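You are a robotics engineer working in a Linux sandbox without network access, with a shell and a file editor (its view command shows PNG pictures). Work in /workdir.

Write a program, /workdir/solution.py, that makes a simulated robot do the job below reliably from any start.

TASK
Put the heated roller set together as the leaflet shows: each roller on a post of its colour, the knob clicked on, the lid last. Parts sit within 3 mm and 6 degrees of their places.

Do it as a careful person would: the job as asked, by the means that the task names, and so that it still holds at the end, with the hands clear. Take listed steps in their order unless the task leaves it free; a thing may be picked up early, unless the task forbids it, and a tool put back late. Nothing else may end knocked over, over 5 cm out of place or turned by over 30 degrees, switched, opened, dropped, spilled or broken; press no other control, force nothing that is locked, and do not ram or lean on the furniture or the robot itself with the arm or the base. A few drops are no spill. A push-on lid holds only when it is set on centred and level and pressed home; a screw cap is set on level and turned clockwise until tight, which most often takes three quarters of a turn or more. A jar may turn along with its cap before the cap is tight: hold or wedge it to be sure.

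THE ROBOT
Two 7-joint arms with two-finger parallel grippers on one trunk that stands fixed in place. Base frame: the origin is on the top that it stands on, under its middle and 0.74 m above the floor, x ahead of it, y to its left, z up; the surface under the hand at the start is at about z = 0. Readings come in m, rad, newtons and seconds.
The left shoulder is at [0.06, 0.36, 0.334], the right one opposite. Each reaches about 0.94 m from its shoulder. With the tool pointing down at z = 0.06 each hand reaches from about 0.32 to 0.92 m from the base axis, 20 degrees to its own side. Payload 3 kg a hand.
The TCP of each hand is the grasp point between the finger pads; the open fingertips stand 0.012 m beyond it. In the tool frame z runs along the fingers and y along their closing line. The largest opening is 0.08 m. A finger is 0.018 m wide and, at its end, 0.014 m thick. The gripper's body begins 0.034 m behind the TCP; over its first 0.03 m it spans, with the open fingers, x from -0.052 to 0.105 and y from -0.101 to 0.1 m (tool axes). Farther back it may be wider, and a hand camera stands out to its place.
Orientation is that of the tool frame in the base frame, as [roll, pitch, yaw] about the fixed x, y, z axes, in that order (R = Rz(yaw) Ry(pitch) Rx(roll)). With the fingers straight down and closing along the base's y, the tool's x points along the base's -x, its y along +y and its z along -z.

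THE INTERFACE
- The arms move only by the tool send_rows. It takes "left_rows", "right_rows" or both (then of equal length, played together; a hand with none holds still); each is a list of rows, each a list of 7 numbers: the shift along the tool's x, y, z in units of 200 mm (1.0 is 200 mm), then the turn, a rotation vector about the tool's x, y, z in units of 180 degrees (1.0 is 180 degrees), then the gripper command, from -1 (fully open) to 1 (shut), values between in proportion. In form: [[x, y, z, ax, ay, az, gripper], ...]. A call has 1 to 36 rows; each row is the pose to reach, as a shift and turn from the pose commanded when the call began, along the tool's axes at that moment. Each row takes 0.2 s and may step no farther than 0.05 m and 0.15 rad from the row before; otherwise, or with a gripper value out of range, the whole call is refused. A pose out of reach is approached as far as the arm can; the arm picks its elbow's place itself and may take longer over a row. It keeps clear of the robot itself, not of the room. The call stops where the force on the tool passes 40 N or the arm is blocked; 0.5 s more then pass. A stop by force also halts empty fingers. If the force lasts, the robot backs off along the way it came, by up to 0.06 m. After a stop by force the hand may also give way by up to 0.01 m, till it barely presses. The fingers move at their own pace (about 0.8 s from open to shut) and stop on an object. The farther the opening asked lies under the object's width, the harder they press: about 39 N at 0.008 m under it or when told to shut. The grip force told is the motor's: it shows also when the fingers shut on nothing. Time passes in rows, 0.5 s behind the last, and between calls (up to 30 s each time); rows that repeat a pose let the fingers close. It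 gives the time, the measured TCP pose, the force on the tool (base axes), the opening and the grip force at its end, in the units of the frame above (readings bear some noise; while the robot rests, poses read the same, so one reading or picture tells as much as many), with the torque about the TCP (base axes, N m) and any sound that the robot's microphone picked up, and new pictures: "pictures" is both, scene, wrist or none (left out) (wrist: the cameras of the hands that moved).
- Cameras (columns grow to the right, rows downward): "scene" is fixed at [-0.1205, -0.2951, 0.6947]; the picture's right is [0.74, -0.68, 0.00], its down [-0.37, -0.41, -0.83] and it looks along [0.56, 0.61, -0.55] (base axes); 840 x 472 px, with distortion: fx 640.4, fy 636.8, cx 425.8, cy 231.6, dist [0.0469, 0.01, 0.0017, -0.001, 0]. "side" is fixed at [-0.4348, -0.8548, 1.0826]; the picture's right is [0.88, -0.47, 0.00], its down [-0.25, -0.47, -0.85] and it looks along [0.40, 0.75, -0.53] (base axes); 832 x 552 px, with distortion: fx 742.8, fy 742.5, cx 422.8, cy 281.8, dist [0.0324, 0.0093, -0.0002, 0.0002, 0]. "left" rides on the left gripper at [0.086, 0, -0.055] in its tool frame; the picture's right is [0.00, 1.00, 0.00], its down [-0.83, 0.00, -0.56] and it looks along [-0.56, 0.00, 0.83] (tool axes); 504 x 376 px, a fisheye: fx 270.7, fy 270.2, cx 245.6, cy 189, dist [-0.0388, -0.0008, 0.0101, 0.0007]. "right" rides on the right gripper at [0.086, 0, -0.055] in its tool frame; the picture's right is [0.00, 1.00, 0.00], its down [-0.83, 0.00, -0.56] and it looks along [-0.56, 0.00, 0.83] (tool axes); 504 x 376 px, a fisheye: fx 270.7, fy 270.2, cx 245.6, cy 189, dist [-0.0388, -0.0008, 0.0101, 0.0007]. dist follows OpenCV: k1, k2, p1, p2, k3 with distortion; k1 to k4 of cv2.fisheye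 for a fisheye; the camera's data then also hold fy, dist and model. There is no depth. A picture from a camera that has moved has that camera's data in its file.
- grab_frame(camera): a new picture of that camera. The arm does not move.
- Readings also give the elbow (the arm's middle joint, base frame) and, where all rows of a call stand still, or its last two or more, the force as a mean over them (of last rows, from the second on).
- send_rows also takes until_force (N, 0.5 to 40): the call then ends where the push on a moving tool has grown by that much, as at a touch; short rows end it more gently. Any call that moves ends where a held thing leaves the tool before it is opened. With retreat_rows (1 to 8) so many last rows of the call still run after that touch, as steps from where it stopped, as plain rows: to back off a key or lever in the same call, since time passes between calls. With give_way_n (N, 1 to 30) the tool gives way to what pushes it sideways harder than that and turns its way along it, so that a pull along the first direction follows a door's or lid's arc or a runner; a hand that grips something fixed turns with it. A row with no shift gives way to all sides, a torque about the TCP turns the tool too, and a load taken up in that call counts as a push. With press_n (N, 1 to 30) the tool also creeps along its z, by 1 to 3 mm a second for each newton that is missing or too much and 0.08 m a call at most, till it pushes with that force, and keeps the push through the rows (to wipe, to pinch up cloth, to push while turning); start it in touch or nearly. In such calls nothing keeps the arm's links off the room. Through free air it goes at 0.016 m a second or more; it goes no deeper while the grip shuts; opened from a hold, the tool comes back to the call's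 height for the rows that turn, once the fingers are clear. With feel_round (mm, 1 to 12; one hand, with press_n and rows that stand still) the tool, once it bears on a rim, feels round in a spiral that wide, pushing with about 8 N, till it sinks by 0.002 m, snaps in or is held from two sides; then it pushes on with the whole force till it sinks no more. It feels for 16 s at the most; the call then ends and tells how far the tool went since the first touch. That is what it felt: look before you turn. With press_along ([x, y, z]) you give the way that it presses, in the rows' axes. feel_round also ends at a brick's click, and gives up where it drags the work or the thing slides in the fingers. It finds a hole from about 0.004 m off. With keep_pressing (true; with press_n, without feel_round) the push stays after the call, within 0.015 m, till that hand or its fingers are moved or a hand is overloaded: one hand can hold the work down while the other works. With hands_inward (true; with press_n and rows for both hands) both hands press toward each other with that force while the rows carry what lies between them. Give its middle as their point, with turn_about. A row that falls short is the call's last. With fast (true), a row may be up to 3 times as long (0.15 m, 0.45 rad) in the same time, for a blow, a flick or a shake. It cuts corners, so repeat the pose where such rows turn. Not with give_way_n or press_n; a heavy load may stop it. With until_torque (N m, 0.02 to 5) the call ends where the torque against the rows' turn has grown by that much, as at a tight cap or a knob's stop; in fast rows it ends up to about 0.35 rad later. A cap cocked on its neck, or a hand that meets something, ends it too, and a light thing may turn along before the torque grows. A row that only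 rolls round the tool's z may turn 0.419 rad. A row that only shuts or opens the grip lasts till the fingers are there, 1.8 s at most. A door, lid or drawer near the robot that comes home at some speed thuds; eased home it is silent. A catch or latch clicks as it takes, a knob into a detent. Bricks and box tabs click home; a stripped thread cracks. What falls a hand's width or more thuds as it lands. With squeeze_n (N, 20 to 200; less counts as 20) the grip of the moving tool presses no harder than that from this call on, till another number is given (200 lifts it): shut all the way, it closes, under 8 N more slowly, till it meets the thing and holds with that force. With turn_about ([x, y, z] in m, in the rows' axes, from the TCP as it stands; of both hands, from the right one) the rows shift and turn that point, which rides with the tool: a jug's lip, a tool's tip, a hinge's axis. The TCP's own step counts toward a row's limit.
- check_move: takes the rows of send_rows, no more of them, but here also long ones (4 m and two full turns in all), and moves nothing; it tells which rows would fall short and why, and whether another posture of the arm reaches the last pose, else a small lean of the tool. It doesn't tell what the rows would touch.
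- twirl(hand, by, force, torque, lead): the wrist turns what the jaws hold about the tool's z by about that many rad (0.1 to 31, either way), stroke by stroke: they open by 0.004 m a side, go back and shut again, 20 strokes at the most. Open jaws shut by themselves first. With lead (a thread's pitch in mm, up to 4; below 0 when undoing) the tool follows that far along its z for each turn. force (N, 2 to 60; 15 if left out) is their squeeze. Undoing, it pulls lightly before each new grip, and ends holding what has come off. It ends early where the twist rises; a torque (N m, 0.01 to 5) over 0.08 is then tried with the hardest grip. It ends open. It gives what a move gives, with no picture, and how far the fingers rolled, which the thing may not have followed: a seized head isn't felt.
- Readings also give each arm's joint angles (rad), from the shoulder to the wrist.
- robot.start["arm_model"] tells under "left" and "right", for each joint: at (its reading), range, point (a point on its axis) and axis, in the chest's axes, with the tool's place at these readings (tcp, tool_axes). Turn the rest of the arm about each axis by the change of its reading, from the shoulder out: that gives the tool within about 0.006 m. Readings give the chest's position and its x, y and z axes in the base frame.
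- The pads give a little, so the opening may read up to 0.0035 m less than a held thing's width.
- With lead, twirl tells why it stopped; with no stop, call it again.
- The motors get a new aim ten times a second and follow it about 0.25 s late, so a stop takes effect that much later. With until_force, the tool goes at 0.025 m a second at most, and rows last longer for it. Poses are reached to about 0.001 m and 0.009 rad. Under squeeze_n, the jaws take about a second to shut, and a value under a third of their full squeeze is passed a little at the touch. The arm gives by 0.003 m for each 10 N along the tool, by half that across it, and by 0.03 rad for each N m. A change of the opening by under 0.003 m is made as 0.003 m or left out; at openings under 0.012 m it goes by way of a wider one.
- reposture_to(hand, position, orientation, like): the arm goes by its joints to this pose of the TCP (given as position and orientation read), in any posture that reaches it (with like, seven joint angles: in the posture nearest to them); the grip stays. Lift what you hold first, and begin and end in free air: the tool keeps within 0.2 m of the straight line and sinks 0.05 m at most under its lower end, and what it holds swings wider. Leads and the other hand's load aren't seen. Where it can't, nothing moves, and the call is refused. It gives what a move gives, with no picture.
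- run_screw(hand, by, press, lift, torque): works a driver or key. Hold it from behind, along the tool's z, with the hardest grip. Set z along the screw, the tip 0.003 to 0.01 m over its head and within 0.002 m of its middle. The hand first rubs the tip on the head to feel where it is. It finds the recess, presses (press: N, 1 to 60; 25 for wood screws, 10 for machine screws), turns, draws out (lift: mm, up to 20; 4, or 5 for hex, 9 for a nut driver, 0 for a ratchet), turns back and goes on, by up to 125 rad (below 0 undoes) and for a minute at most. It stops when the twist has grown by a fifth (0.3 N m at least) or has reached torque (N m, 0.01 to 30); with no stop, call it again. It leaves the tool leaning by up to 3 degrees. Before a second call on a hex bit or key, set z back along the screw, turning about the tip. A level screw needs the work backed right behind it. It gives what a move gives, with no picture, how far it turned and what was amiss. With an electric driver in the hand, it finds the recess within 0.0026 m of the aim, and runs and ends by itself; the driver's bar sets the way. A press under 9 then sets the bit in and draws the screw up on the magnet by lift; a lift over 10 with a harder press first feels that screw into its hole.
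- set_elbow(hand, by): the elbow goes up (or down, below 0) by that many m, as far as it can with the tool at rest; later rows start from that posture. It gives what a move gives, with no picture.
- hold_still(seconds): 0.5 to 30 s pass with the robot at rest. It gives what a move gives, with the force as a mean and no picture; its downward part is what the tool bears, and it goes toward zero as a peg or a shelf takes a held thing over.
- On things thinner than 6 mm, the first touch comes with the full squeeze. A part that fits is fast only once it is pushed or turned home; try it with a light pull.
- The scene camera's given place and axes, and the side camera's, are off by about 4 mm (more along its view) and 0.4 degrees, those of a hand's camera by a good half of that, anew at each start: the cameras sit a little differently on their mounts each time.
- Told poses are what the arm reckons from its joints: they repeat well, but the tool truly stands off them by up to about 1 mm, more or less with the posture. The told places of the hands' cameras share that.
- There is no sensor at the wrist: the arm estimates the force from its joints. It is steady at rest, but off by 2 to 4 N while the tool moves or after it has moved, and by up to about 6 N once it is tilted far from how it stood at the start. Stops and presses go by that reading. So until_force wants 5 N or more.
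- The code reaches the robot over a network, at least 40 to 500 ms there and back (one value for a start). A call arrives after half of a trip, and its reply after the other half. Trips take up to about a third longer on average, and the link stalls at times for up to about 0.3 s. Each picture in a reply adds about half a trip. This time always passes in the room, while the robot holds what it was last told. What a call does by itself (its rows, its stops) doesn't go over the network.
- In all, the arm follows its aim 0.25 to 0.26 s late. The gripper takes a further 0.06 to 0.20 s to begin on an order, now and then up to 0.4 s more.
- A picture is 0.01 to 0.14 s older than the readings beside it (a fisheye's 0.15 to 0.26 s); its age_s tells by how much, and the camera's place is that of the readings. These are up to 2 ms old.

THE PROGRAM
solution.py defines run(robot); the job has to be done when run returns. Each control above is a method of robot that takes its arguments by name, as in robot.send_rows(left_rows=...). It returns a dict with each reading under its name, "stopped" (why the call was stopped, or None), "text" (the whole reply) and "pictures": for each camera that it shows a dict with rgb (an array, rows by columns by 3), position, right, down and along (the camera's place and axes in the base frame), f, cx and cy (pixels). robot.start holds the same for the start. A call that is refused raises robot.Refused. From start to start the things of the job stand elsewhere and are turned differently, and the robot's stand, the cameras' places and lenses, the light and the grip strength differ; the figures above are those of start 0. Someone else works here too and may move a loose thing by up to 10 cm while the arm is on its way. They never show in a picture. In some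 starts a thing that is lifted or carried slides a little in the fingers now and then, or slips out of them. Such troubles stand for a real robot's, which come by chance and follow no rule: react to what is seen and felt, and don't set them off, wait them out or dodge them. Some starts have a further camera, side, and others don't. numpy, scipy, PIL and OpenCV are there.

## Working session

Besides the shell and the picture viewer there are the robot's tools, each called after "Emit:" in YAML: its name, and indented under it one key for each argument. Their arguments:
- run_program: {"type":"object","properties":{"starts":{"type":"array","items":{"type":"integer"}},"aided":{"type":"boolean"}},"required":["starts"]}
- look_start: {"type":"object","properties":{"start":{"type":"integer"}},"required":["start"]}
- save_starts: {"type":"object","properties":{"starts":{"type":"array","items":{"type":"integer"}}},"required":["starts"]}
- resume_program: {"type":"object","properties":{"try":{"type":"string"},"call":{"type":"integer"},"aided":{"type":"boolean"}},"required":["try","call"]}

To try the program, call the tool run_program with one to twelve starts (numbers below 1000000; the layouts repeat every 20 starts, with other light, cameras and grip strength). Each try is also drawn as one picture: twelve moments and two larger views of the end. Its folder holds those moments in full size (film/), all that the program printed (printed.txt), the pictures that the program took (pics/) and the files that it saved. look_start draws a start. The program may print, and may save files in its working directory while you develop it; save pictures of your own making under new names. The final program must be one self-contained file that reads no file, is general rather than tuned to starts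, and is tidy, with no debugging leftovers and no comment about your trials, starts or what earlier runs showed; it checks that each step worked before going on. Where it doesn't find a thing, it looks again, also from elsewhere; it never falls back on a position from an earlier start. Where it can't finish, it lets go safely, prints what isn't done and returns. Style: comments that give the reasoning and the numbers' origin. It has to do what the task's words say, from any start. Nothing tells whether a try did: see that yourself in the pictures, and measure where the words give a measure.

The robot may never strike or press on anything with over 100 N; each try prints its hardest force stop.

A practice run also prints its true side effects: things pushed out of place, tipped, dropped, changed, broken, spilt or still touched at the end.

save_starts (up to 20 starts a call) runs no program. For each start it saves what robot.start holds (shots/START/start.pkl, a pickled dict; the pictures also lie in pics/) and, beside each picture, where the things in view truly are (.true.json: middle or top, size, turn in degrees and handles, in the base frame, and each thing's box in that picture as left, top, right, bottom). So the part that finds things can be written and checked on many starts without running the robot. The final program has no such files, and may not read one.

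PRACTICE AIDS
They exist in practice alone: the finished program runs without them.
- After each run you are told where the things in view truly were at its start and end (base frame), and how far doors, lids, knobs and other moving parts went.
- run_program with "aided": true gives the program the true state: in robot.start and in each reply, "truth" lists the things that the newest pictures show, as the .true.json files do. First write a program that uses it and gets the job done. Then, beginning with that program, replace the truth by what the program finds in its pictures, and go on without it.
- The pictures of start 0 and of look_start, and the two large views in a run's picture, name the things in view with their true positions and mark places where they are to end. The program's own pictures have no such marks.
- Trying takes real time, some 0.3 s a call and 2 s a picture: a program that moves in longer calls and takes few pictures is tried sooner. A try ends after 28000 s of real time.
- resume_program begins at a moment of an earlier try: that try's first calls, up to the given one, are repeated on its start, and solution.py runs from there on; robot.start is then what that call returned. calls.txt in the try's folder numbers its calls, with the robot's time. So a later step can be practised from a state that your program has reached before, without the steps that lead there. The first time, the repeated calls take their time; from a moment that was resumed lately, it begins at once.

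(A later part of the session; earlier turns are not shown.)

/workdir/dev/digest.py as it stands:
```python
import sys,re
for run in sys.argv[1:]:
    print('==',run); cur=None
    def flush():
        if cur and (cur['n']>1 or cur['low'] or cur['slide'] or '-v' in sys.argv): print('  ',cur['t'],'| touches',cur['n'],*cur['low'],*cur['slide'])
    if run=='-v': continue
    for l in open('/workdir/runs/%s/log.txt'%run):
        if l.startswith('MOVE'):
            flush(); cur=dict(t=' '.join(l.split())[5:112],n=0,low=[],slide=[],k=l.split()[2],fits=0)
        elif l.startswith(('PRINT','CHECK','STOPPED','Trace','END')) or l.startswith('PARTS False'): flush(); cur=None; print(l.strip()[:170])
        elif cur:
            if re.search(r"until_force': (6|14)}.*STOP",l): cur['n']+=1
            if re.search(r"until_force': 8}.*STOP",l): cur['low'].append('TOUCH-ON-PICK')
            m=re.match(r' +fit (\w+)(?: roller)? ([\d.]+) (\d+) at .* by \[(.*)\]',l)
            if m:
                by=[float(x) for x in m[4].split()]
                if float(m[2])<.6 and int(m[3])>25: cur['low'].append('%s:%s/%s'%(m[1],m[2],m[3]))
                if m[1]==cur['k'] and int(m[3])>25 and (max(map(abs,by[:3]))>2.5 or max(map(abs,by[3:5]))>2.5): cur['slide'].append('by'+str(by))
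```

Emit:
run_program:
  starts: [36,37,38,39,40,41,42,43,44,45]

```text
start 36: the program ran to its end; ended at 1038 s after 537 calls; force stops 0; side effects: none; picture: runs/022_start36/film.png
truly, at the start (base frame, m): large heated roller middle [0.225, 0.182, 0.043], turned -90.0 degrees; large heated roller middle [0.297, 0.251, 0.043], turned -90.0 degrees; large heated roller middle [0.441, 0.32, 0.043], turned -90.0 degrees; large heated roller middle [0.441, 0.182, 0.043], turned -90.0 degrees; medium heated roller middle [0.225, 0.32, 0.043], turned -90.0 degrees; medium heated roller middle [0.297, 0.182, 0.043], turned -90.0 degrees; medium heated roller middle [0.369, 0.251, 0.043], turned -90.0 degrees; medium heated roller middle [0.441, 0.251, 0.043], turned -90.0 degrees; small heated roller middle [0.225, 0.251, 0.043], turned -90.0 degrees; small heated roller middle [0.297, 0.32, 0.043], turned -90.0 degrees; small heated roller middle [0.369, 0.32, 0.043], turned -90.0 degrees; small heated roller middle [0.369, 0.182, 0.043], turned -90.0 degrees; claw clip middle [0.24, 0.59, 0.035], turned -90.0 degrees; claw clip middle [0.24, 0.53, 0.035], turned -90.0 degrees; claw clip middle [0.24, 0.47, 0.035], turned -90.0 degrees; claw clip middle [0.24, 0.41, 0.035], turned -90.0 degrees
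truly, at the end (base frame, m): large heated roller middle [0.465, 0.448, 0.083], turned -85.0 degrees; large heated roller middle [0.465, 0.494, 0.083], turned -98.0 degrees; large heated roller middle [0.465, 0.588, 0.083], turned -23.0 degrees; large heated roller middle [0.465, 0.541, 0.083], turned -1.0 degrees; medium heated roller middle [0.423, 0.447, 0.083], turned -85.0 degrees; medium heated roller middle [0.422, 0.494, 0.083], turned -4.0 degrees; medium heated roller middle [0.422, 0.541, 0.083], turned -28.0 degrees; medium heated roller middle [0.422, 0.588, 0.083], turned -40.0 degrees; small heated roller middle [0.384, 0.447, 0.083], turned -54.0 degrees; small heated roller middle [0.384, 0.494, 0.083], turned -70.0 degrees; small heated roller middle [0.384, 0.541, 0.083], turned -60.0 degrees; small heated roller middle [0.384, 0.588, 0.083], turned -21.0 degrees; claw clip middle [0.469, 0.4, 0.075], turned 180.0 degrees; claw clip middle [0.439, 0.4, 0.075], turned -180.0 degrees; claw clip middle [0.41, 0.4, 0.075], turned 180.0 degrees; claw clip middle [0.38, 0.4, 0.075], turned -180.0 degrees
Setback: the part slipped out of the fingers
Setback: the part slipped out of the fingers
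Setback: the part slipped out of the fingers
Setback: the fingers didn't close on the tin
Setback: the arm fell short
Setback: the arm fell short
Setback: the arm fell short
Setback: the arm fell short
The hand stays where it is: the arm fell short
Not done: tin, lid

start 37: the program ran to its end; ended at 833 s after 426 calls; force stops 0; side effects: none; picture: runs/022_start37/film.png
truly, at the start (base frame, m): large heated roller middle [0.225, 0.182, 0.043], turned -90.0 degrees; large heated roller middle [0.297, 0.251, 0.043], turned -90.0 degrees; large heated roller middle [0.441, 0.32, 0.043], turned -90.0 degrees; large heated roller middle [0.441, 0.182, 0.043], turned -90.0 degrees; medium heated roller middle [0.225, 0.32, 0.043], turned -90.0 degrees; medium heated roller middle [0.297, 0.182, 0.043], turned -90.0 degrees; medium heated roller middle [0.369, 0.251, 0.043], turned -90.0 degrees; medium heated roller middle [0.441, 0.251, 0.043], turned -90.0 degrees; small heated roller middle [0.225, 0.251, 0.043], turned -90.0 degrees; small heated roller middle [0.297, 0.32, 0.043], turned -90.0 degrees; small heated roller middle [0.369, 0.32, 0.043], turned -90.0 degrees; small heated roller middle [0.369, 0.182, 0.043], turned -90.0 degrees; claw clip middle [0.24, 0.59, 0.035], turned -90.0 degrees; claw clip middle [0.24, 0.53, 0.035], turned -90.0 degrees; claw clip middle [0.24, 0.47, 0.035], turned -90.0 degrees; claw clip middle [0.24, 0.41, 0.035], turned -90.0 degrees
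truly, at the end (base frame, m): large heated roller middle [0.465, 0.448, 0.083], turned -78.0 degrees; large heated roller middle [0.465, 0.494, 0.083], turned -104.0 degrees; large heated roller middle [0.465, 0.588, 0.083], turned -19.0 degrees; large heated roller middle [0.465, 0.541, 0.083], turned 2.0 degrees; medium heated roller middle [0.423, 0.447, 0.083], turned -73.0 degrees; medium heated roller middle [0.422, 0.494, 0.083], turned -2.0 degrees; medium heated roller middle [0.422, 0.541, 0.083], turned -4.0 degrees; medium heated roller middle [0.422, 0.588, 0.083], turned -37.0 degrees; small heated roller middle [0.384, 0.448, 0.083], turned -52.0 degrees; small heated roller middle [0.384, 0.495, 0.083], turned -76.0 degrees; small heated roller middle [0.384, 0.54, 0.083], turned -52.0 degrees; small heated roller middle [0.384, 0.588, 0.083], turned -31.0 degrees; claw clip middle [0.469, 0.4, 0.075], turned 180.0 degrees; claw clip middle [0.44, 0.4, 0.075], turned -180.0 degrees; claw clip middle [0.41, 0.4, 0.075], turned 180.0 degrees; claw clip middle [0.38, 0.4, 0.075], turned 180.0 degrees
The set is together.

start 38: the program ran to its end; ended at 846 s after 431 calls; force stops 0; side effects: none; picture: runs/022_start38/film.png
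truly, at the start (base frame, m): large heated roller middle [0.225, 0.182, 0.043], turned -90.0 degrees; large heated roller middle [0.297, 0.251, 0.043], turned -90.0 degrees; large heated roller middle [0.441, 0.32, 0.043], turned -90.0 degrees; large heated roller middle [0.441, 0.182, 0.043], turned -90.0 degrees; medium heated roller middle [0.225, 0.32, 0.043], turned -90.0 degrees; medium heated roller middle [0.297, 0.182, 0.043], turned -90.0 degrees; medium heated roller middle [0.369, 0.251, 0.043], turned -90.0 degrees; medium heated roller middle [0.441, 0.251, 0.043], turned -90.0 degrees; small heated roller middle [0.225, 0.251, 0.043], turned -90.0 degrees; small heated roller middle [0.297, 0.32, 0.043], turned -90.0 degrees; small heated roller middle [0.369, 0.32, 0.043], turned -90.0 degrees; small heated roller middle [0.369, 0.182, 0.043], turned -90.0 degrees; claw clip middle [0.24, 0.59, 0.035], turned -90.0 degrees; claw clip middle [0.24, 0.53, 0.035], turned -90.0 degrees; claw clip middle [0.24, 0.47, 0.035], turned -90.0 degrees; claw clip middle [0.24, 0.41, 0.035], turned -90.0 degrees
truly, at the end (base frame, m): large heated roller middle [0.465, 0.448, 0.083], turned -71.0 degrees; large heated roller middle [0.466, 0.494, 0.083], turned -98.0 degrees; large heated roller middle [0.465, 0.589, 0.083], turned -25.0 degrees; large heated roller middle [0.464, 0.541, 0.083], turned 1.0 degrees; medium heated roller middle [0.423, 0.447, 0.083], turned -45.0 degrees; medium heated roller middle [0.422, 0.495, 0.083], turned -71.0 degrees; medium heated roller middle [0.422, 0.542, 0.083], turned -92.0 degrees; medium heated roller middle [0.423, 0.588, 0.083], turned -24.0 degrees; small heated roller middle [0.384, 0.447, 0.083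], turned -51.0 degrees; small heated roller middle [0.384, 0.494, 0.083], turned -68.0 degrees; small heated roller middle [0.384, 0.541, 0.083], turned -63.0 degrees; small heated roller middle [0.384, 0.589, 0.083], turned -25.0 degrees; claw clip middle [0.469, 0.4, 0.075], turned 180.0 degrees; claw clip middle [0.439, 0.4, 0.075], turned 180.0 degrees; claw clip middle [0.41, 0.4, 0.075], turned 180.0 degrees; claw clip middle [0.38, 0.4, 0.075], turned 180.0 degrees
The set is together.

start 39: the program ran to its end; ended at 1727 s after 867 calls; force stops 0; side effects: none; picture: runs/022_start39/film.png
truly, at the start (base frame, m): large heated roller middle [0.225, 0.182, 0.043], turned -90.0 degrees; large heated roller middle [0.297, 0.251, 0.043], turned -90.0 degrees; large heated roller middle [0.441, 0.32, 0.043], turned -90.0 degrees; large heated roller middle [0.441, 0.182, 0.043], turned -90.0 degrees; medium heated roller middle [0.225, 0.32, 0.043], turned -90.0 degrees; medium heated roller middle [0.297, 0.182, 0.043], turned -90.0 degrees; medium heated roller middle [0.369, 0.251, 0.043], turned -90.0 degrees; medium heated roller middle [0.441, 0.251, 0.043], turned -90.0 degrees; small heated roller middle [0.225, 0.251, 0.043], turned -90.0 degrees; small heated roller middle [0.297, 0.32, 0.043], turned -90.0 degrees; small heated roller middle [0.369, 0.32, 0.043], turned -90.0 degrees; small heated roller middle [0.369, 0.182, 0.043], turned -90.0 degrees; claw clip middle [0.24, 0.59, 0.035], turned -90.0 degrees; claw clip middle [0.24, 0.53, 0.035], turned -90.0 degrees; claw clip middle [0.24, 0.47, 0.035], turned -90.0 degrees; claw clip middle [0.24, 0.41, 0.035], turned -90.0 degrees
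truly, at the end (base frame, m): large heated roller middle [0.465, 0.448, 0.083], turned -90.0 degrees; large heated roller middle [0.466, 0.494, 0.083], turned -119.0 degrees; large heated roller middle [0.465, 0.541, 0.083], turned -27.0 degrees; large heated roller middle [0.465, 0.589, 0.083], turned -7.0 degrees; medium heated roller middle [0.423, 0.448, 0.083], turned -76.0 degrees; medium heated roller middle [0.422, 0.495, 0.083], turned 0.0 degrees; medium heated roller middle [0.422, 0.541, 0.083], turned -10.0 degrees; medium heated roller middle [0.423, 0.588, 0.083], turned -25.0 degrees; small heated roller middle [0.384, 0.447, 0.083], turned -50.0 degrees; small heated roller middle [0.384, 0.494, 0.083], turned -66.0 degrees; small heated roller middle [0.384, 0.541, 0.083], turned -63.0 degrees; small heated roller middle [0.384, 0.588, 0.083], turned -29.0 degrees; claw clip middle [0.47, 0.4, 0.075], turned -180.0 degrees; claw clip middle [0.44, 0.4, 0.075], turned -180.0 degrees; claw clip middle [0.41, 0.4, 0.075], turned 180.0 degrees; claw clip middle [0.38, 0.4, 0.075], turned 180.0 degrees
Setback: the part slipped out of the fingers
Setback: the part slipped out of the fingers
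Setback: the tin doesn't go home
Setback: the tin doesn't go home
Setback: the fingers didn't close on the tin
The set is together.

start 40: the program ran to its end; ended at 811 s after 426 calls; force stops 1, the hardest at 40 N; side effects: none; picture: runs/022_start40/film.png
truly, at the start (base frame, m): large heated roller middle [0.225, 0.182, 0.043], turned -90.0 degrees; large heated roller middle [0.297, 0.251, 0.043], turned -90.0 degrees; large heated roller middle [0.441, 0.32, 0.043], turned -90.0 degrees; large heated roller middle [0.441, 0.182, 0.043], turned -90.0 degrees; medium heated roller middle [0.225, 0.32, 0.043], turned -90.0 degrees; medium heated roller middle [0.297, 0.182, 0.043], turned -90.0 degrees; medium heated roller middle [0.369, 0.251, 0.043], turned -90.0 degrees; medium heated roller middle [0.441, 0.251, 0.043], turned -90.0 degrees; small heated roller middle [0.225, 0.251, 0.043], turned -90.0 degrees; small heated roller middle [0.297, 0.32, 0.043], turned -90.0 degrees; small heated roller middle [0.369, 0.32, 0.043], turned -90.0 degrees; small heated roller middle [0.369, 0.182, 0.043], turned -90.0 degrees; claw clip middle [0.24, 0.59, 0.035], turned -90.0 degrees; claw clip middle [0.24, 0.53, 0.035], turned -90.0 degrees; claw clip middle [0.24, 0.47, 0.035], turned -90.0 degrees; claw clip middle [0.24, 0.41, 0.035], turned -90.0 degrees
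truly, at the end (base frame, m): large heated roller middle [0.465, 0.448, 0.083], turned -89.0 degrees; large heated roller middle [0.465, 0.494, 0.083], turned -93.0 degrees; large heated roller middle [0.465, 0.588, 0.083], turned -24.0 degrees; large heated roller middle [0.465, 0.541, 0.083], turned -12.0 degrees; medium heated roller middle [0.423, 0.447, 0.083], turned -48.0 degrees; medium heated roller middle [0.422, 0.494, 0.083], turned -2.0 degrees; medium heated roller middle [0.422, 0.542, 0.083], turned -17.0 degrees; medium heated roller middle [0.422, 0.588, 0.083], turned -22.0 degrees; small heated roller middle [0.384, 0.447, 0.083], turned -62.0 degrees; small heated roller middle [0.384, 0.494, 0.083], turned -73.0 degrees; small heated roller middle [0.384, 0.541, 0.083], turned -64.0 degrees; small heated roller middle [0.384, 0.588, 0.083], turned -23.0 degrees; claw clip middle [0.469, 0.4, 0.075], turned 180.0 degrees; claw clip middle [0.439, 0.4, 0.075], turned -180.0 degrees; claw clip middle [0.409, 0.4, 0.075], turned 180.0 degrees; claw clip middle [0.379, 0.4, 0.075], turned 180.0 degrees
The set is together.

start 41: the program ran to its end; ended at 858 s after 425 calls; force stops 0; side effects: none; picture: runs/022_start41/film.png
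truly, at the start (base frame, m): large heated roller middle [0.225, 0.182, 0.043], turned -90.0 degrees; large heated roller middle [0.297, 0.251, 0.043], turned -90.0 degrees; large heated roller middle [0.441, 0.32, 0.043], turned -90.0 degrees; large heated roller middle [0.441, 0.182, 0.043], turned -90.0 degrees; medium heated roller middle [0.225, 0.32, 0.043], turned -90.0 degrees; medium heated roller middle [0.297, 0.182, 0.043], turned -90.0 degrees; medium heated roller middle [0.369, 0.251, 0.043], turned -90.0 degrees; medium heated roller middle [0.441, 0.251, 0.043], turned -90.0 degrees; small heated roller middle [0.225, 0.251, 0.043], turned -90.0 degrees; small heated roller middle [0.297, 0.32, 0.043], turned -90.0 degrees; small heated roller middle [0.369, 0.32, 0.043], turned -90.0 degrees; small heated roller middle [0.369, 0.182, 0.043], turned -90.0 degrees; claw clip middle [0.24, 0.59, 0.035], turned -90.0 degrees; claw clip middle [0.24, 0.53, 0.035], turned -90.0 degrees; claw clip middle [0.24, 0.47, 0.035], turned -90.0 degrees; claw clip middle [0.24, 0.41, 0.035], turned -90.0 degrees
truly, at the end (base frame, m): large heated roller middle [0.465, 0.448, 0.083], turned -95.0 degrees; large heated roller middle [0.465, 0.494, 0.083], turned -99.0 degrees; large heated roller middle [0.465, 0.588, 0.083], turned -26.0 degrees; large heated roller middle [0.466, 0.541, 0.083], turned 1.0 degrees; medium heated roller middle [0.422, 0.447, 0.083], turned -47.0 degrees; medium heated roller middle [0.422, 0.495, 0.083], turned -4.0 degrees; medium heated roller middle [0.422, 0.542, 0.083], turned -16.0 degrees; medium heated roller middle [0.422, 0.588, 0.083], turned -25.0 degrees; small heated roller middle [0.384, 0.447, 0.083],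 turned -53.0 degrees; small heated roller middle [0.384, 0.494, 0.083], turned -63.0 degrees; small heated roller middle [0.384, 0.541, 0.083], turned -49.0 degrees; small heated roller middle [0.383, 0.588, 0.083], turned -36.0 degrees; claw clip middle [0.469, 0.4, 0.075], turned -180.0 degrees; claw clip middle [0.439, 0.4, 0.075], turned -180.0 degrees; claw clip middle [0.409, 0.4, 0.075], turned -180.0 degrees; claw clip middle [0.379, 0.4, 0.075], turned 180.0 degrees
The set is together.

start 42: the program ran to its end; ended at 989 s after 481 calls; force stops 0; side effects: none; picture: runs/022_start42/film.png
truly, at the start (base frame, m): large heated roller middle [0.225, 0.182, 0.043], turned -90.0 degrees; large heated roller middle [0.297, 0.251, 0.043], turned -90.0 degrees; large heated roller middle [0.441, 0.32, 0.043], turned -90.0 degrees; large heated roller middle [0.441, 0.182, 0.043], turned -90.0 degrees; medium heated roller middle [0.225, 0.32, 0.043], turned -90.0 degrees; medium heated roller middle [0.297, 0.182, 0.043], turned -90.0 degrees; medium heated roller middle [0.369, 0.251, 0.043], turned -90.0 degrees; medium heated roller middle [0.441, 0.251, 0.043], turned -90.0 degrees; small heated roller middle [0.225, 0.251, 0.043], turned -90.0 degrees; small heated roller middle [0.297, 0.32, 0.043], turned -90.0 degrees; small heated roller middle [0.369, 0.32, 0.043], turned -90.0 degrees; small heated roller middle [0.369, 0.182, 0.043], turned -90.0 degrees; claw clip middle [0.24, 0.59, 0.035], turned -90.0 degrees; claw clip middle [0.24, 0.53, 0.035], turned -90.0 degrees; claw clip middle [0.24, 0.47, 0.035], turned -90.0 degrees; claw clip middle [0.24, 0.41, 0.035], turned -90.0 degrees
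truly, at the end (base frame, m): large heated roller middle [0.465, 0.448, 0.083], turned -89.0 degrees; large heated roller middle [0.465, 0.493, 0.083], turned -94.0 degrees; large heated roller middle [0.466, 0.588, 0.083], turned -22.0 degrees; large heated roller middle [0.465, 0.541, 0.083], turned -11.0 degrees; medium heated roller middle [0.423, 0.447, 0.083], turned -78.0 degrees; medium heated roller middle [0.423, 0.494, 0.083], turned 9.0 degrees; medium heated roller middle [0.423, 0.541, 0.083], turned -8.0 degrees; medium heated roller middle [0.423, 0.588, 0.083], turned -29.0 degrees; small heated roller middle [0.385, 0.447, 0.083], turned -56.0 degrees; small heated roller middle [0.384, 0.494, 0.083], turned -76.0 degrees; small heated roller middle [0.384, 0.54, 0.083], turned -59.0 degrees; small heated roller middle [0.384, 0.587, 0.083], turned -25.0 degrees; claw clip middle [0.469, 0.4, 0.075], turned 180.0 degrees; claw clip middle [0.439, 0.4, 0.075], turned 180.0 degrees; claw clip middle [0.41, 0.4, 0.075], turned 180.0 degrees; claw clip middle [0.38, 0.4, 0.075], turned 180.0 degrees
Setback: the part slipped out of the fingers
Setback: the part slipped out of the fingers
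The set is together.

start 43: the program ran to its end; ended at 1047 s after 530 calls; force stops 0; side effects: none; picture: runs/022_start43/film.png
truly, at the start (base frame, m): large heated roller middle [0.225, 0.182, 0.043], turned -90.0 degrees; large heated roller middle [0.297, 0.251, 0.043], turned -90.0 degrees; large heated roller middle [0.441, 0.32, 0.043], turned -90.0 degrees; large heated roller middle [0.441, 0.182, 0.043], turned -90.0 degrees; medium heated roller middle [0.225, 0.32, 0.043], turned -90.0 degrees; medium heated roller middle [0.297, 0.182, 0.043], turned -90.0 degrees; medium heated roller middle [0.369, 0.251, 0.043], turned -90.0 degrees; medium heated roller middle [0.441, 0.251, 0.043], turned -90.0 degrees; small heated roller middle [0.225, 0.251, 0.043], turned -90.0 degrees; small heated roller middle [0.297, 0.32, 0.043], turned -90.0 degrees; small heated roller middle [0.369, 0.32, 0.043], turned -90.0 degrees; small heated roller middle [0.369, 0.182, 0.043], turned -90.0 degrees; claw clip middle [0.24, 0.59, 0.035], turned -90.0 degrees; claw clip middle [0.24, 0.53, 0.035], turned -90.0 degrees; claw clip middle [0.24, 0.47, 0.035], turned -90.0 degrees; claw clip middle [0.24, 0.41, 0.035], turned -90.0 degrees
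truly, at the end (base frame, m): large heated roller middle [0.465, 0.447, 0.083], turned -70.0 degrees; large heated roller middle [0.466, 0.494, 0.083], turned -100.0 degrees; large heated roller middle [0.465, 0.588, 0.083], turned -23.0 degrees; large heated roller middle [0.465, 0.542, 0.083], turned 1.0 degrees; medium heated roller middle [0.423, 0.447, 0.083], turned -82.0 degrees; medium heated roller middle [0.423, 0.494, 0.083], turned 3.0 degrees; medium heated roller middle [0.422, 0.541, 0.083], turned -15.0 degrees; medium heated roller middle [0.423, 0.588, 0.083], turned -23.0 degrees; small heated roller middle [0.384, 0.447, 0.083], turned -49.0 degrees; small heated roller middle [0.384, 0.493, 0.083], turned -64.0 degrees; small heated roller middle [0.384, 0.541, 0.083], turned -47.0 degrees; small heated roller middle [0.384, 0.588, 0.083], turned -27.0 degrees; claw clip middle [0.469, 0.4, 0.075], turned -180.0 degrees; claw clip middle [0.439, 0.4, 0.075], turned -180.0 degrees; claw clip middle [0.409, 0.4, 0.075], turned -180.0 degrees; claw clip middle [0.24, 0.375, 0.025], turned -166.0 degrees
Setback: the part slipped out of the fingers
Setback: no clip can be gripped
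Setback: no clip can be gripped
Setback: no clip can be gripped
Setback: no clip can be gripped
Setback: no clip can be gripped
Setback: no clip can be gripped
Not done: clip, knob, tin, lid

start 44: the program ran to its end; ended at 883 s after 423 calls; force stops 0; side effects: none; picture: runs/022_start44/film.png
truly, at the start (base frame, m): large heated roller middle [0.225, 0.182, 0.043], turned -90.0 degrees; large heated roller middle [0.297, 0.251, 0.043], turned -90.0 degrees; large heated roller middle [0.441, 0.32, 0.043], turned -90.0 degrees; large heated roller middle [0.441, 0.182, 0.043], turned -90.0 degrees; medium heated roller middle [0.225, 0.32, 0.043], turned -90.0 degrees; medium heated roller middle [0.297, 0.182, 0.043], turned -90.0 degrees; medium heated roller middle [0.369, 0.251, 0.043], turned -90.0 degrees; medium heated roller middle [0.441, 0.251, 0.043], turned -90.0 degrees; small heated roller middle [0.225, 0.251, 0.043], turned -90.0 degrees; small heated roller middle [0.297, 0.32, 0.043], turned -90.0 degrees; small heated roller middle [0.369, 0.32, 0.043], turned -90.0 degrees; small heated roller middle [0.369, 0.182, 0.043], turned -90.0 degrees; claw clip middle [0.24, 0.59, 0.035], turned -90.0 degrees; claw clip middle [0.24, 0.53, 0.035], turned -90.0 degrees; claw clip middle [0.24, 0.47, 0.035], turned -90.0 degrees; claw clip middle [0.24, 0.41, 0.035], turned -90.0 degrees
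truly, at the end (base frame, m): large heated roller middle [0.465, 0.448, 0.083], turned -93.0 degrees; large heated roller middle [0.466, 0.494, 0.083], turned -106.0 degrees; large heated roller middle [0.466, 0.588, 0.083], turned -25.0 degrees; large heated roller middle [0.465, 0.541, 0.083], turned -1.0 degrees; medium heated roller middle [0.423, 0.447, 0.083], turned -44.0 degrees; medium heated roller middle [0.422, 0.494, 0.083], turned -93.0 degrees; medium heated roller middle [0.422, 0.54, 0.083], turned -107.0 degrees; medium heated roller middle [0.422, 0.588, 0.083], turned -35.0 degrees; small heated roller middle [0.384, 0.447, 0.083], turned -61.0 degrees; small heated roller middle [0.384, 0.494, 0.083], turned -74.0 degrees; small heated roller middle [0.385, 0.541, 0.083], turned -55.0 degrees; small heated roller middle [0.384, 0.588, 0.083], turned -20.0 degrees; claw clip middle [0.469, 0.4, 0.075], turned -180.0 degrees; claw clip middle [0.439, 0.4, 0.075], turned 180.0 degrees; claw clip middle [0.41, 0.4, 0.075], turned -180.0 degrees; claw clip middle [0.38, 0.4, 0.075], turned 180.0 degrees
The set is together.

start 45: the program ran to its end; ended at 869 s after 440 calls; force stops 0; side effects: none; picture: runs/022_start45/film.png
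truly, at the start (base frame, m): large heated roller middle [0.225, 0.182, 0.043], turned -90.0 degrees; large heated roller middle [0.297, 0.251, 0.043], turned -90.0 degrees; large heated roller middle [0.441, 0.32, 0.043], turned -90.0 degrees; large heated roller middle [0.441, 0.182, 0.043], turned -90.0 degrees; medium heated roller middle [0.225, 0.32, 0.043], turned -90.0 degrees; medium heated roller middle [0.297, 0.182, 0.043], turned -90.0 degrees; medium heated roller middle [0.369, 0.251, 0.043], turned -90.0 degrees; medium heated roller middle [0.441, 0.251, 0.043], turned -90.0 degrees; small heated roller middle [0.225, 0.251, 0.043], turned -90.0 degrees; small heated roller middle [0.297, 0.32, 0.043], turned -90.0 degrees; small heated roller middle [0.369, 0.32, 0.043], turned -90.0 degrees; small heated roller middle [0.369, 0.182, 0.043], turned -90.0 degrees; claw clip middle [0.24, 0.59, 0.035], turned -90.0 degrees; claw clip middle [0.24, 0.53, 0.035], turned -90.0 degrees; claw clip middle [0.24, 0.47, 0.035], turned -90.0 degrees; claw clip middle [0.24, 0.41, 0.035], turned -90.0 degrees
truly, at the end (base frame, m): large heated roller middle [0.465, 0.448, 0.083], turned -87.0 degrees; large heated roller middle [0.465, 0.493, 0.083], turned 1.0 degrees; large heated roller middle [0.465, 0.588, 0.083], turned -26.0 degrees; large heated roller middle [0.465, 0.541, 0.083], turned -1.0 degrees; medium heated roller middle [0.422, 0.446, 0.083], turned -85.0 degrees; medium heated roller middle [0.422, 0.494, 0.083], turned -104.0 degrees; medium heated roller middle [0.422, 0.541, 0.083], turned -15.0 degrees; medium heated roller middle [0.422, 0.588, 0.083], turned -30.0 degrees; small heated roller middle [0.384, 0.446, 0.083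], turned -60.0 degrees; small heated roller middle [0.384, 0.493, 0.083], turned -77.0 degrees; small heated roller middle [0.384, 0.541, 0.083], turned -57.0 degrees; small heated roller middle [0.384, 0.588, 0.083], turned -7.0 degrees; claw clip middle [0.469, 0.4, 0.075], turned 180.0 degrees; claw clip middle [0.439, 0.4, 0.075], turned 180.0 degrees; claw clip middle [0.41, 0.4, 0.075], turned 180.0 degrees; claw clip middle [0.379, 0.4, 0.075], turned -180.0 degrees
Setback: the purple roller isn't where it was
The set is together.
```

```bash
cd /workdir; cp solution.py tmp/sol_022.py; grep -h CWD runs/022_*/log.txt | head -3; python3 dev/digest.py $(ls runs | grep ^022)
```

```text
CWD /workdir/runs/022_start36 270.7
CWD /workdir/runs/022_start37 270.7
CWD /workdir/runs/022_start38 270.7
== 022_start36
STOPPED #109 stopped in row 4 (left hand): the held thing left the tool; the commanded pose is now the measured one [0.4411, 0.2517, 0.1359] 0.0
PRINT #109 Setback: the part slipped out of the fingers
STOPPED #411 stopped in row 13 (left hand): the held thing left the tool; the commanded pose is now the measured one [0.3972, 0.3516, 0.1424] 0.0085 : thud
PRINT #411 Setback: the part slipped out of the fingers
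STOPPED #435 stopped in row 18 (left hand): the held thing left the tool; the commanded pose is now the measured one [0.3949, 0.2313, 0.0885] 0.036
PRINT #435 Setback: the part slipped out of the fingers
PRINT #470 Setback: the fingers didn't close on the tin
PRINT #529 Setback: the arm fell short
PRINT #530 Setback: the arm fell short
PRINT #531 Setback: the arm fell short
PRINT #534 Setback: the arm fell short
PRINT #537 The hand stays where it is: the arm fell short
PRINT #537 Not done: tin, lid
END calls 537 cpu 153 real 1298
== 022_start37
PRINT #426 The set is together.
END calls 426 cpu 111 real 1142
== 022_start38
PRINT #431 The set is together.
END calls 431 cpu 112 real 1144
== 022_start39
PARTS False 44.6s 11
STOPPED #171 stopped in row 4 (left hand): the held thing left the tool; the commanded pose is now the measured one [0.23, 0.3167, 0.1366] 0.0
PRINT #171 Setback: the part slipped out of the fingers
   #269 clip [241. 590. 35.] yaw 92 lean 15 -> [470. 401. 76.] yaw 0 lean 15 final cost 4.5 w19 tcp [-2. 0. 50 | touches 1 clip:0.55/43 by[-0.2, 0.0, 2.6, 0.0, -0.8, 0.0]
STOPPED #428 stopped in row 3 (left hand): the held thing left the tool; the commanded pose is now the measured one [0.4558, 0.1422, 0.1423] 0.0 : thud
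PRINT #428 Setback: the part slipped out of the fingers
   #443 tin [481. 57. 13.] yaw -55 lean 55 -> [398. 237. 25.] yaw 60 lean -35 STAGE cost 24.5 w52 tcp [12. -0. | touches 1 tin:0.51/124
   #459 tin [398. 237. 25.] yaw -120 lean 10 -> [329. 425. 65.] yaw 0 lean 10 final cost 6.2 w52 tcp [ 1. 0. 2 | touches 38
PRINT #554 Setback: the tin doesn't go home
   #587 tin [398. 236. 25.] yaw 61 lean -5 -> [329. 425. 65.] yaw -180 lean -5 final cost 16.5 w52 tcp [ 8. -0 | touches 38 by[-3.0, 0.5, 2.2, 0.1, 1.2, -0.1]
PRINT #679 Setback: the tin doesn't go home
PRINT #741 Setback: the fingers didn't close on the tin
   #816 tin [356. -18. 13.] yaw -90 lean 10 -> [329. 425. 65.] yaw 0 lean 10 final cost 20.6 w52 tcp [ 1. 0. 2 | touches 1 by[-0.5, -0.1, 4.4, 0.3, -1.2, -0.1]
PRINT #867 The set is together.
END calls 867 cpu 179 real 2132
== 022_start40
PRINT #426 The set is together.
END calls 426 cpu 111 real 1151
== 022_start41
   #229 clip [240. 590. 37.] yaw 89 lean 15 -> [470. 400. 77.] yaw 0 lean 15 final cost 4.5 w19 tcp [ 2. 0. 50 | touches 1 by[3.3, 0.6, -0.0, 0.0, -0.0, 0.1]
PRINT #425 The set is together.
END calls 425 cpu 112 real 1142
== 022_start42
STOPPED #138 stopped in row 4 (left hand): the held thing left the tool; the commanded pose is now the measured one [0.2968, 0.1813, 0.1448] 0.0
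PRINT #138 Setback: the part slipped out of the fingers
STOPPED #161 stopped in row 4 (left hand): the held thing left the tool; the commanded pose is now the measured one [0.2962, 0.1822, 0.1406] 0.0
PRINT #161 Setback: the part slipped out of the fingers
PRINT #481 The set is together.
END calls 481 cpu 120 real 1270
== 022_start43
   #213 orange roller [226. 251. 44.] yaw -40 lean 30 -> [384. 447. 84.] yaw 0 lean 30 final cost 5.5 w24 tcp  | touches 1 by[-1.2, 0.1, 3.1, -0.1, -0.4, -0.1]
   #290 clip [398. 237. 36.] yaw -30 lean 0 -> [409. 400. 76.] yaw 0 lean -0 final cost 1.5 w19 tcp [ 0. 0. 50 | touches 2
STOPPED #316 stopped in row 5 (left hand): the held thing left the tool; the commanded pose is now the measured one [0.2389, 0.4168, 0.1549] 0.0
PRINT #316 Setback: the part slipped out of the fingers
PRINT #331 Setback: no clip can be gripped
PRINT #357 Setback: no clip can be gripped
PRINT #400 Setback: no clip can be gripped
PRINT #442 Setback: no clip can be gripped
PRINT #485 Setback: no clip can be gripped
PRINT #527 Setback: no clip can be gripped
PRINT #530 Not done: clip, knob, tin, lid
END calls 530 cpu 149 real 1256
== 022_start44
PRINT #423 The set is together.
END calls 423 cpu 111 real 1185
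== 022_start45
   #34 purple roller [441. 182. 45.] yaw -44 lean -0 -> [464. 588. 84.] yaw 45 lean 0 final cost 0.1 w35 tcp [ | touches 0 purple:0.01/151
PRINT #38 Setback: the purple roller isn't where it was
   #353 knob [219. 765. 20.] yaw -1 lean -10 -> [327. 575. 61.] yaw -15 lean -10 final cost 3.2 w26 tcp [-1. 0 | touches 1 knob:0.56/85
PRINT #440 The set is together.
END calls 440 cpu 117 real 1221
```

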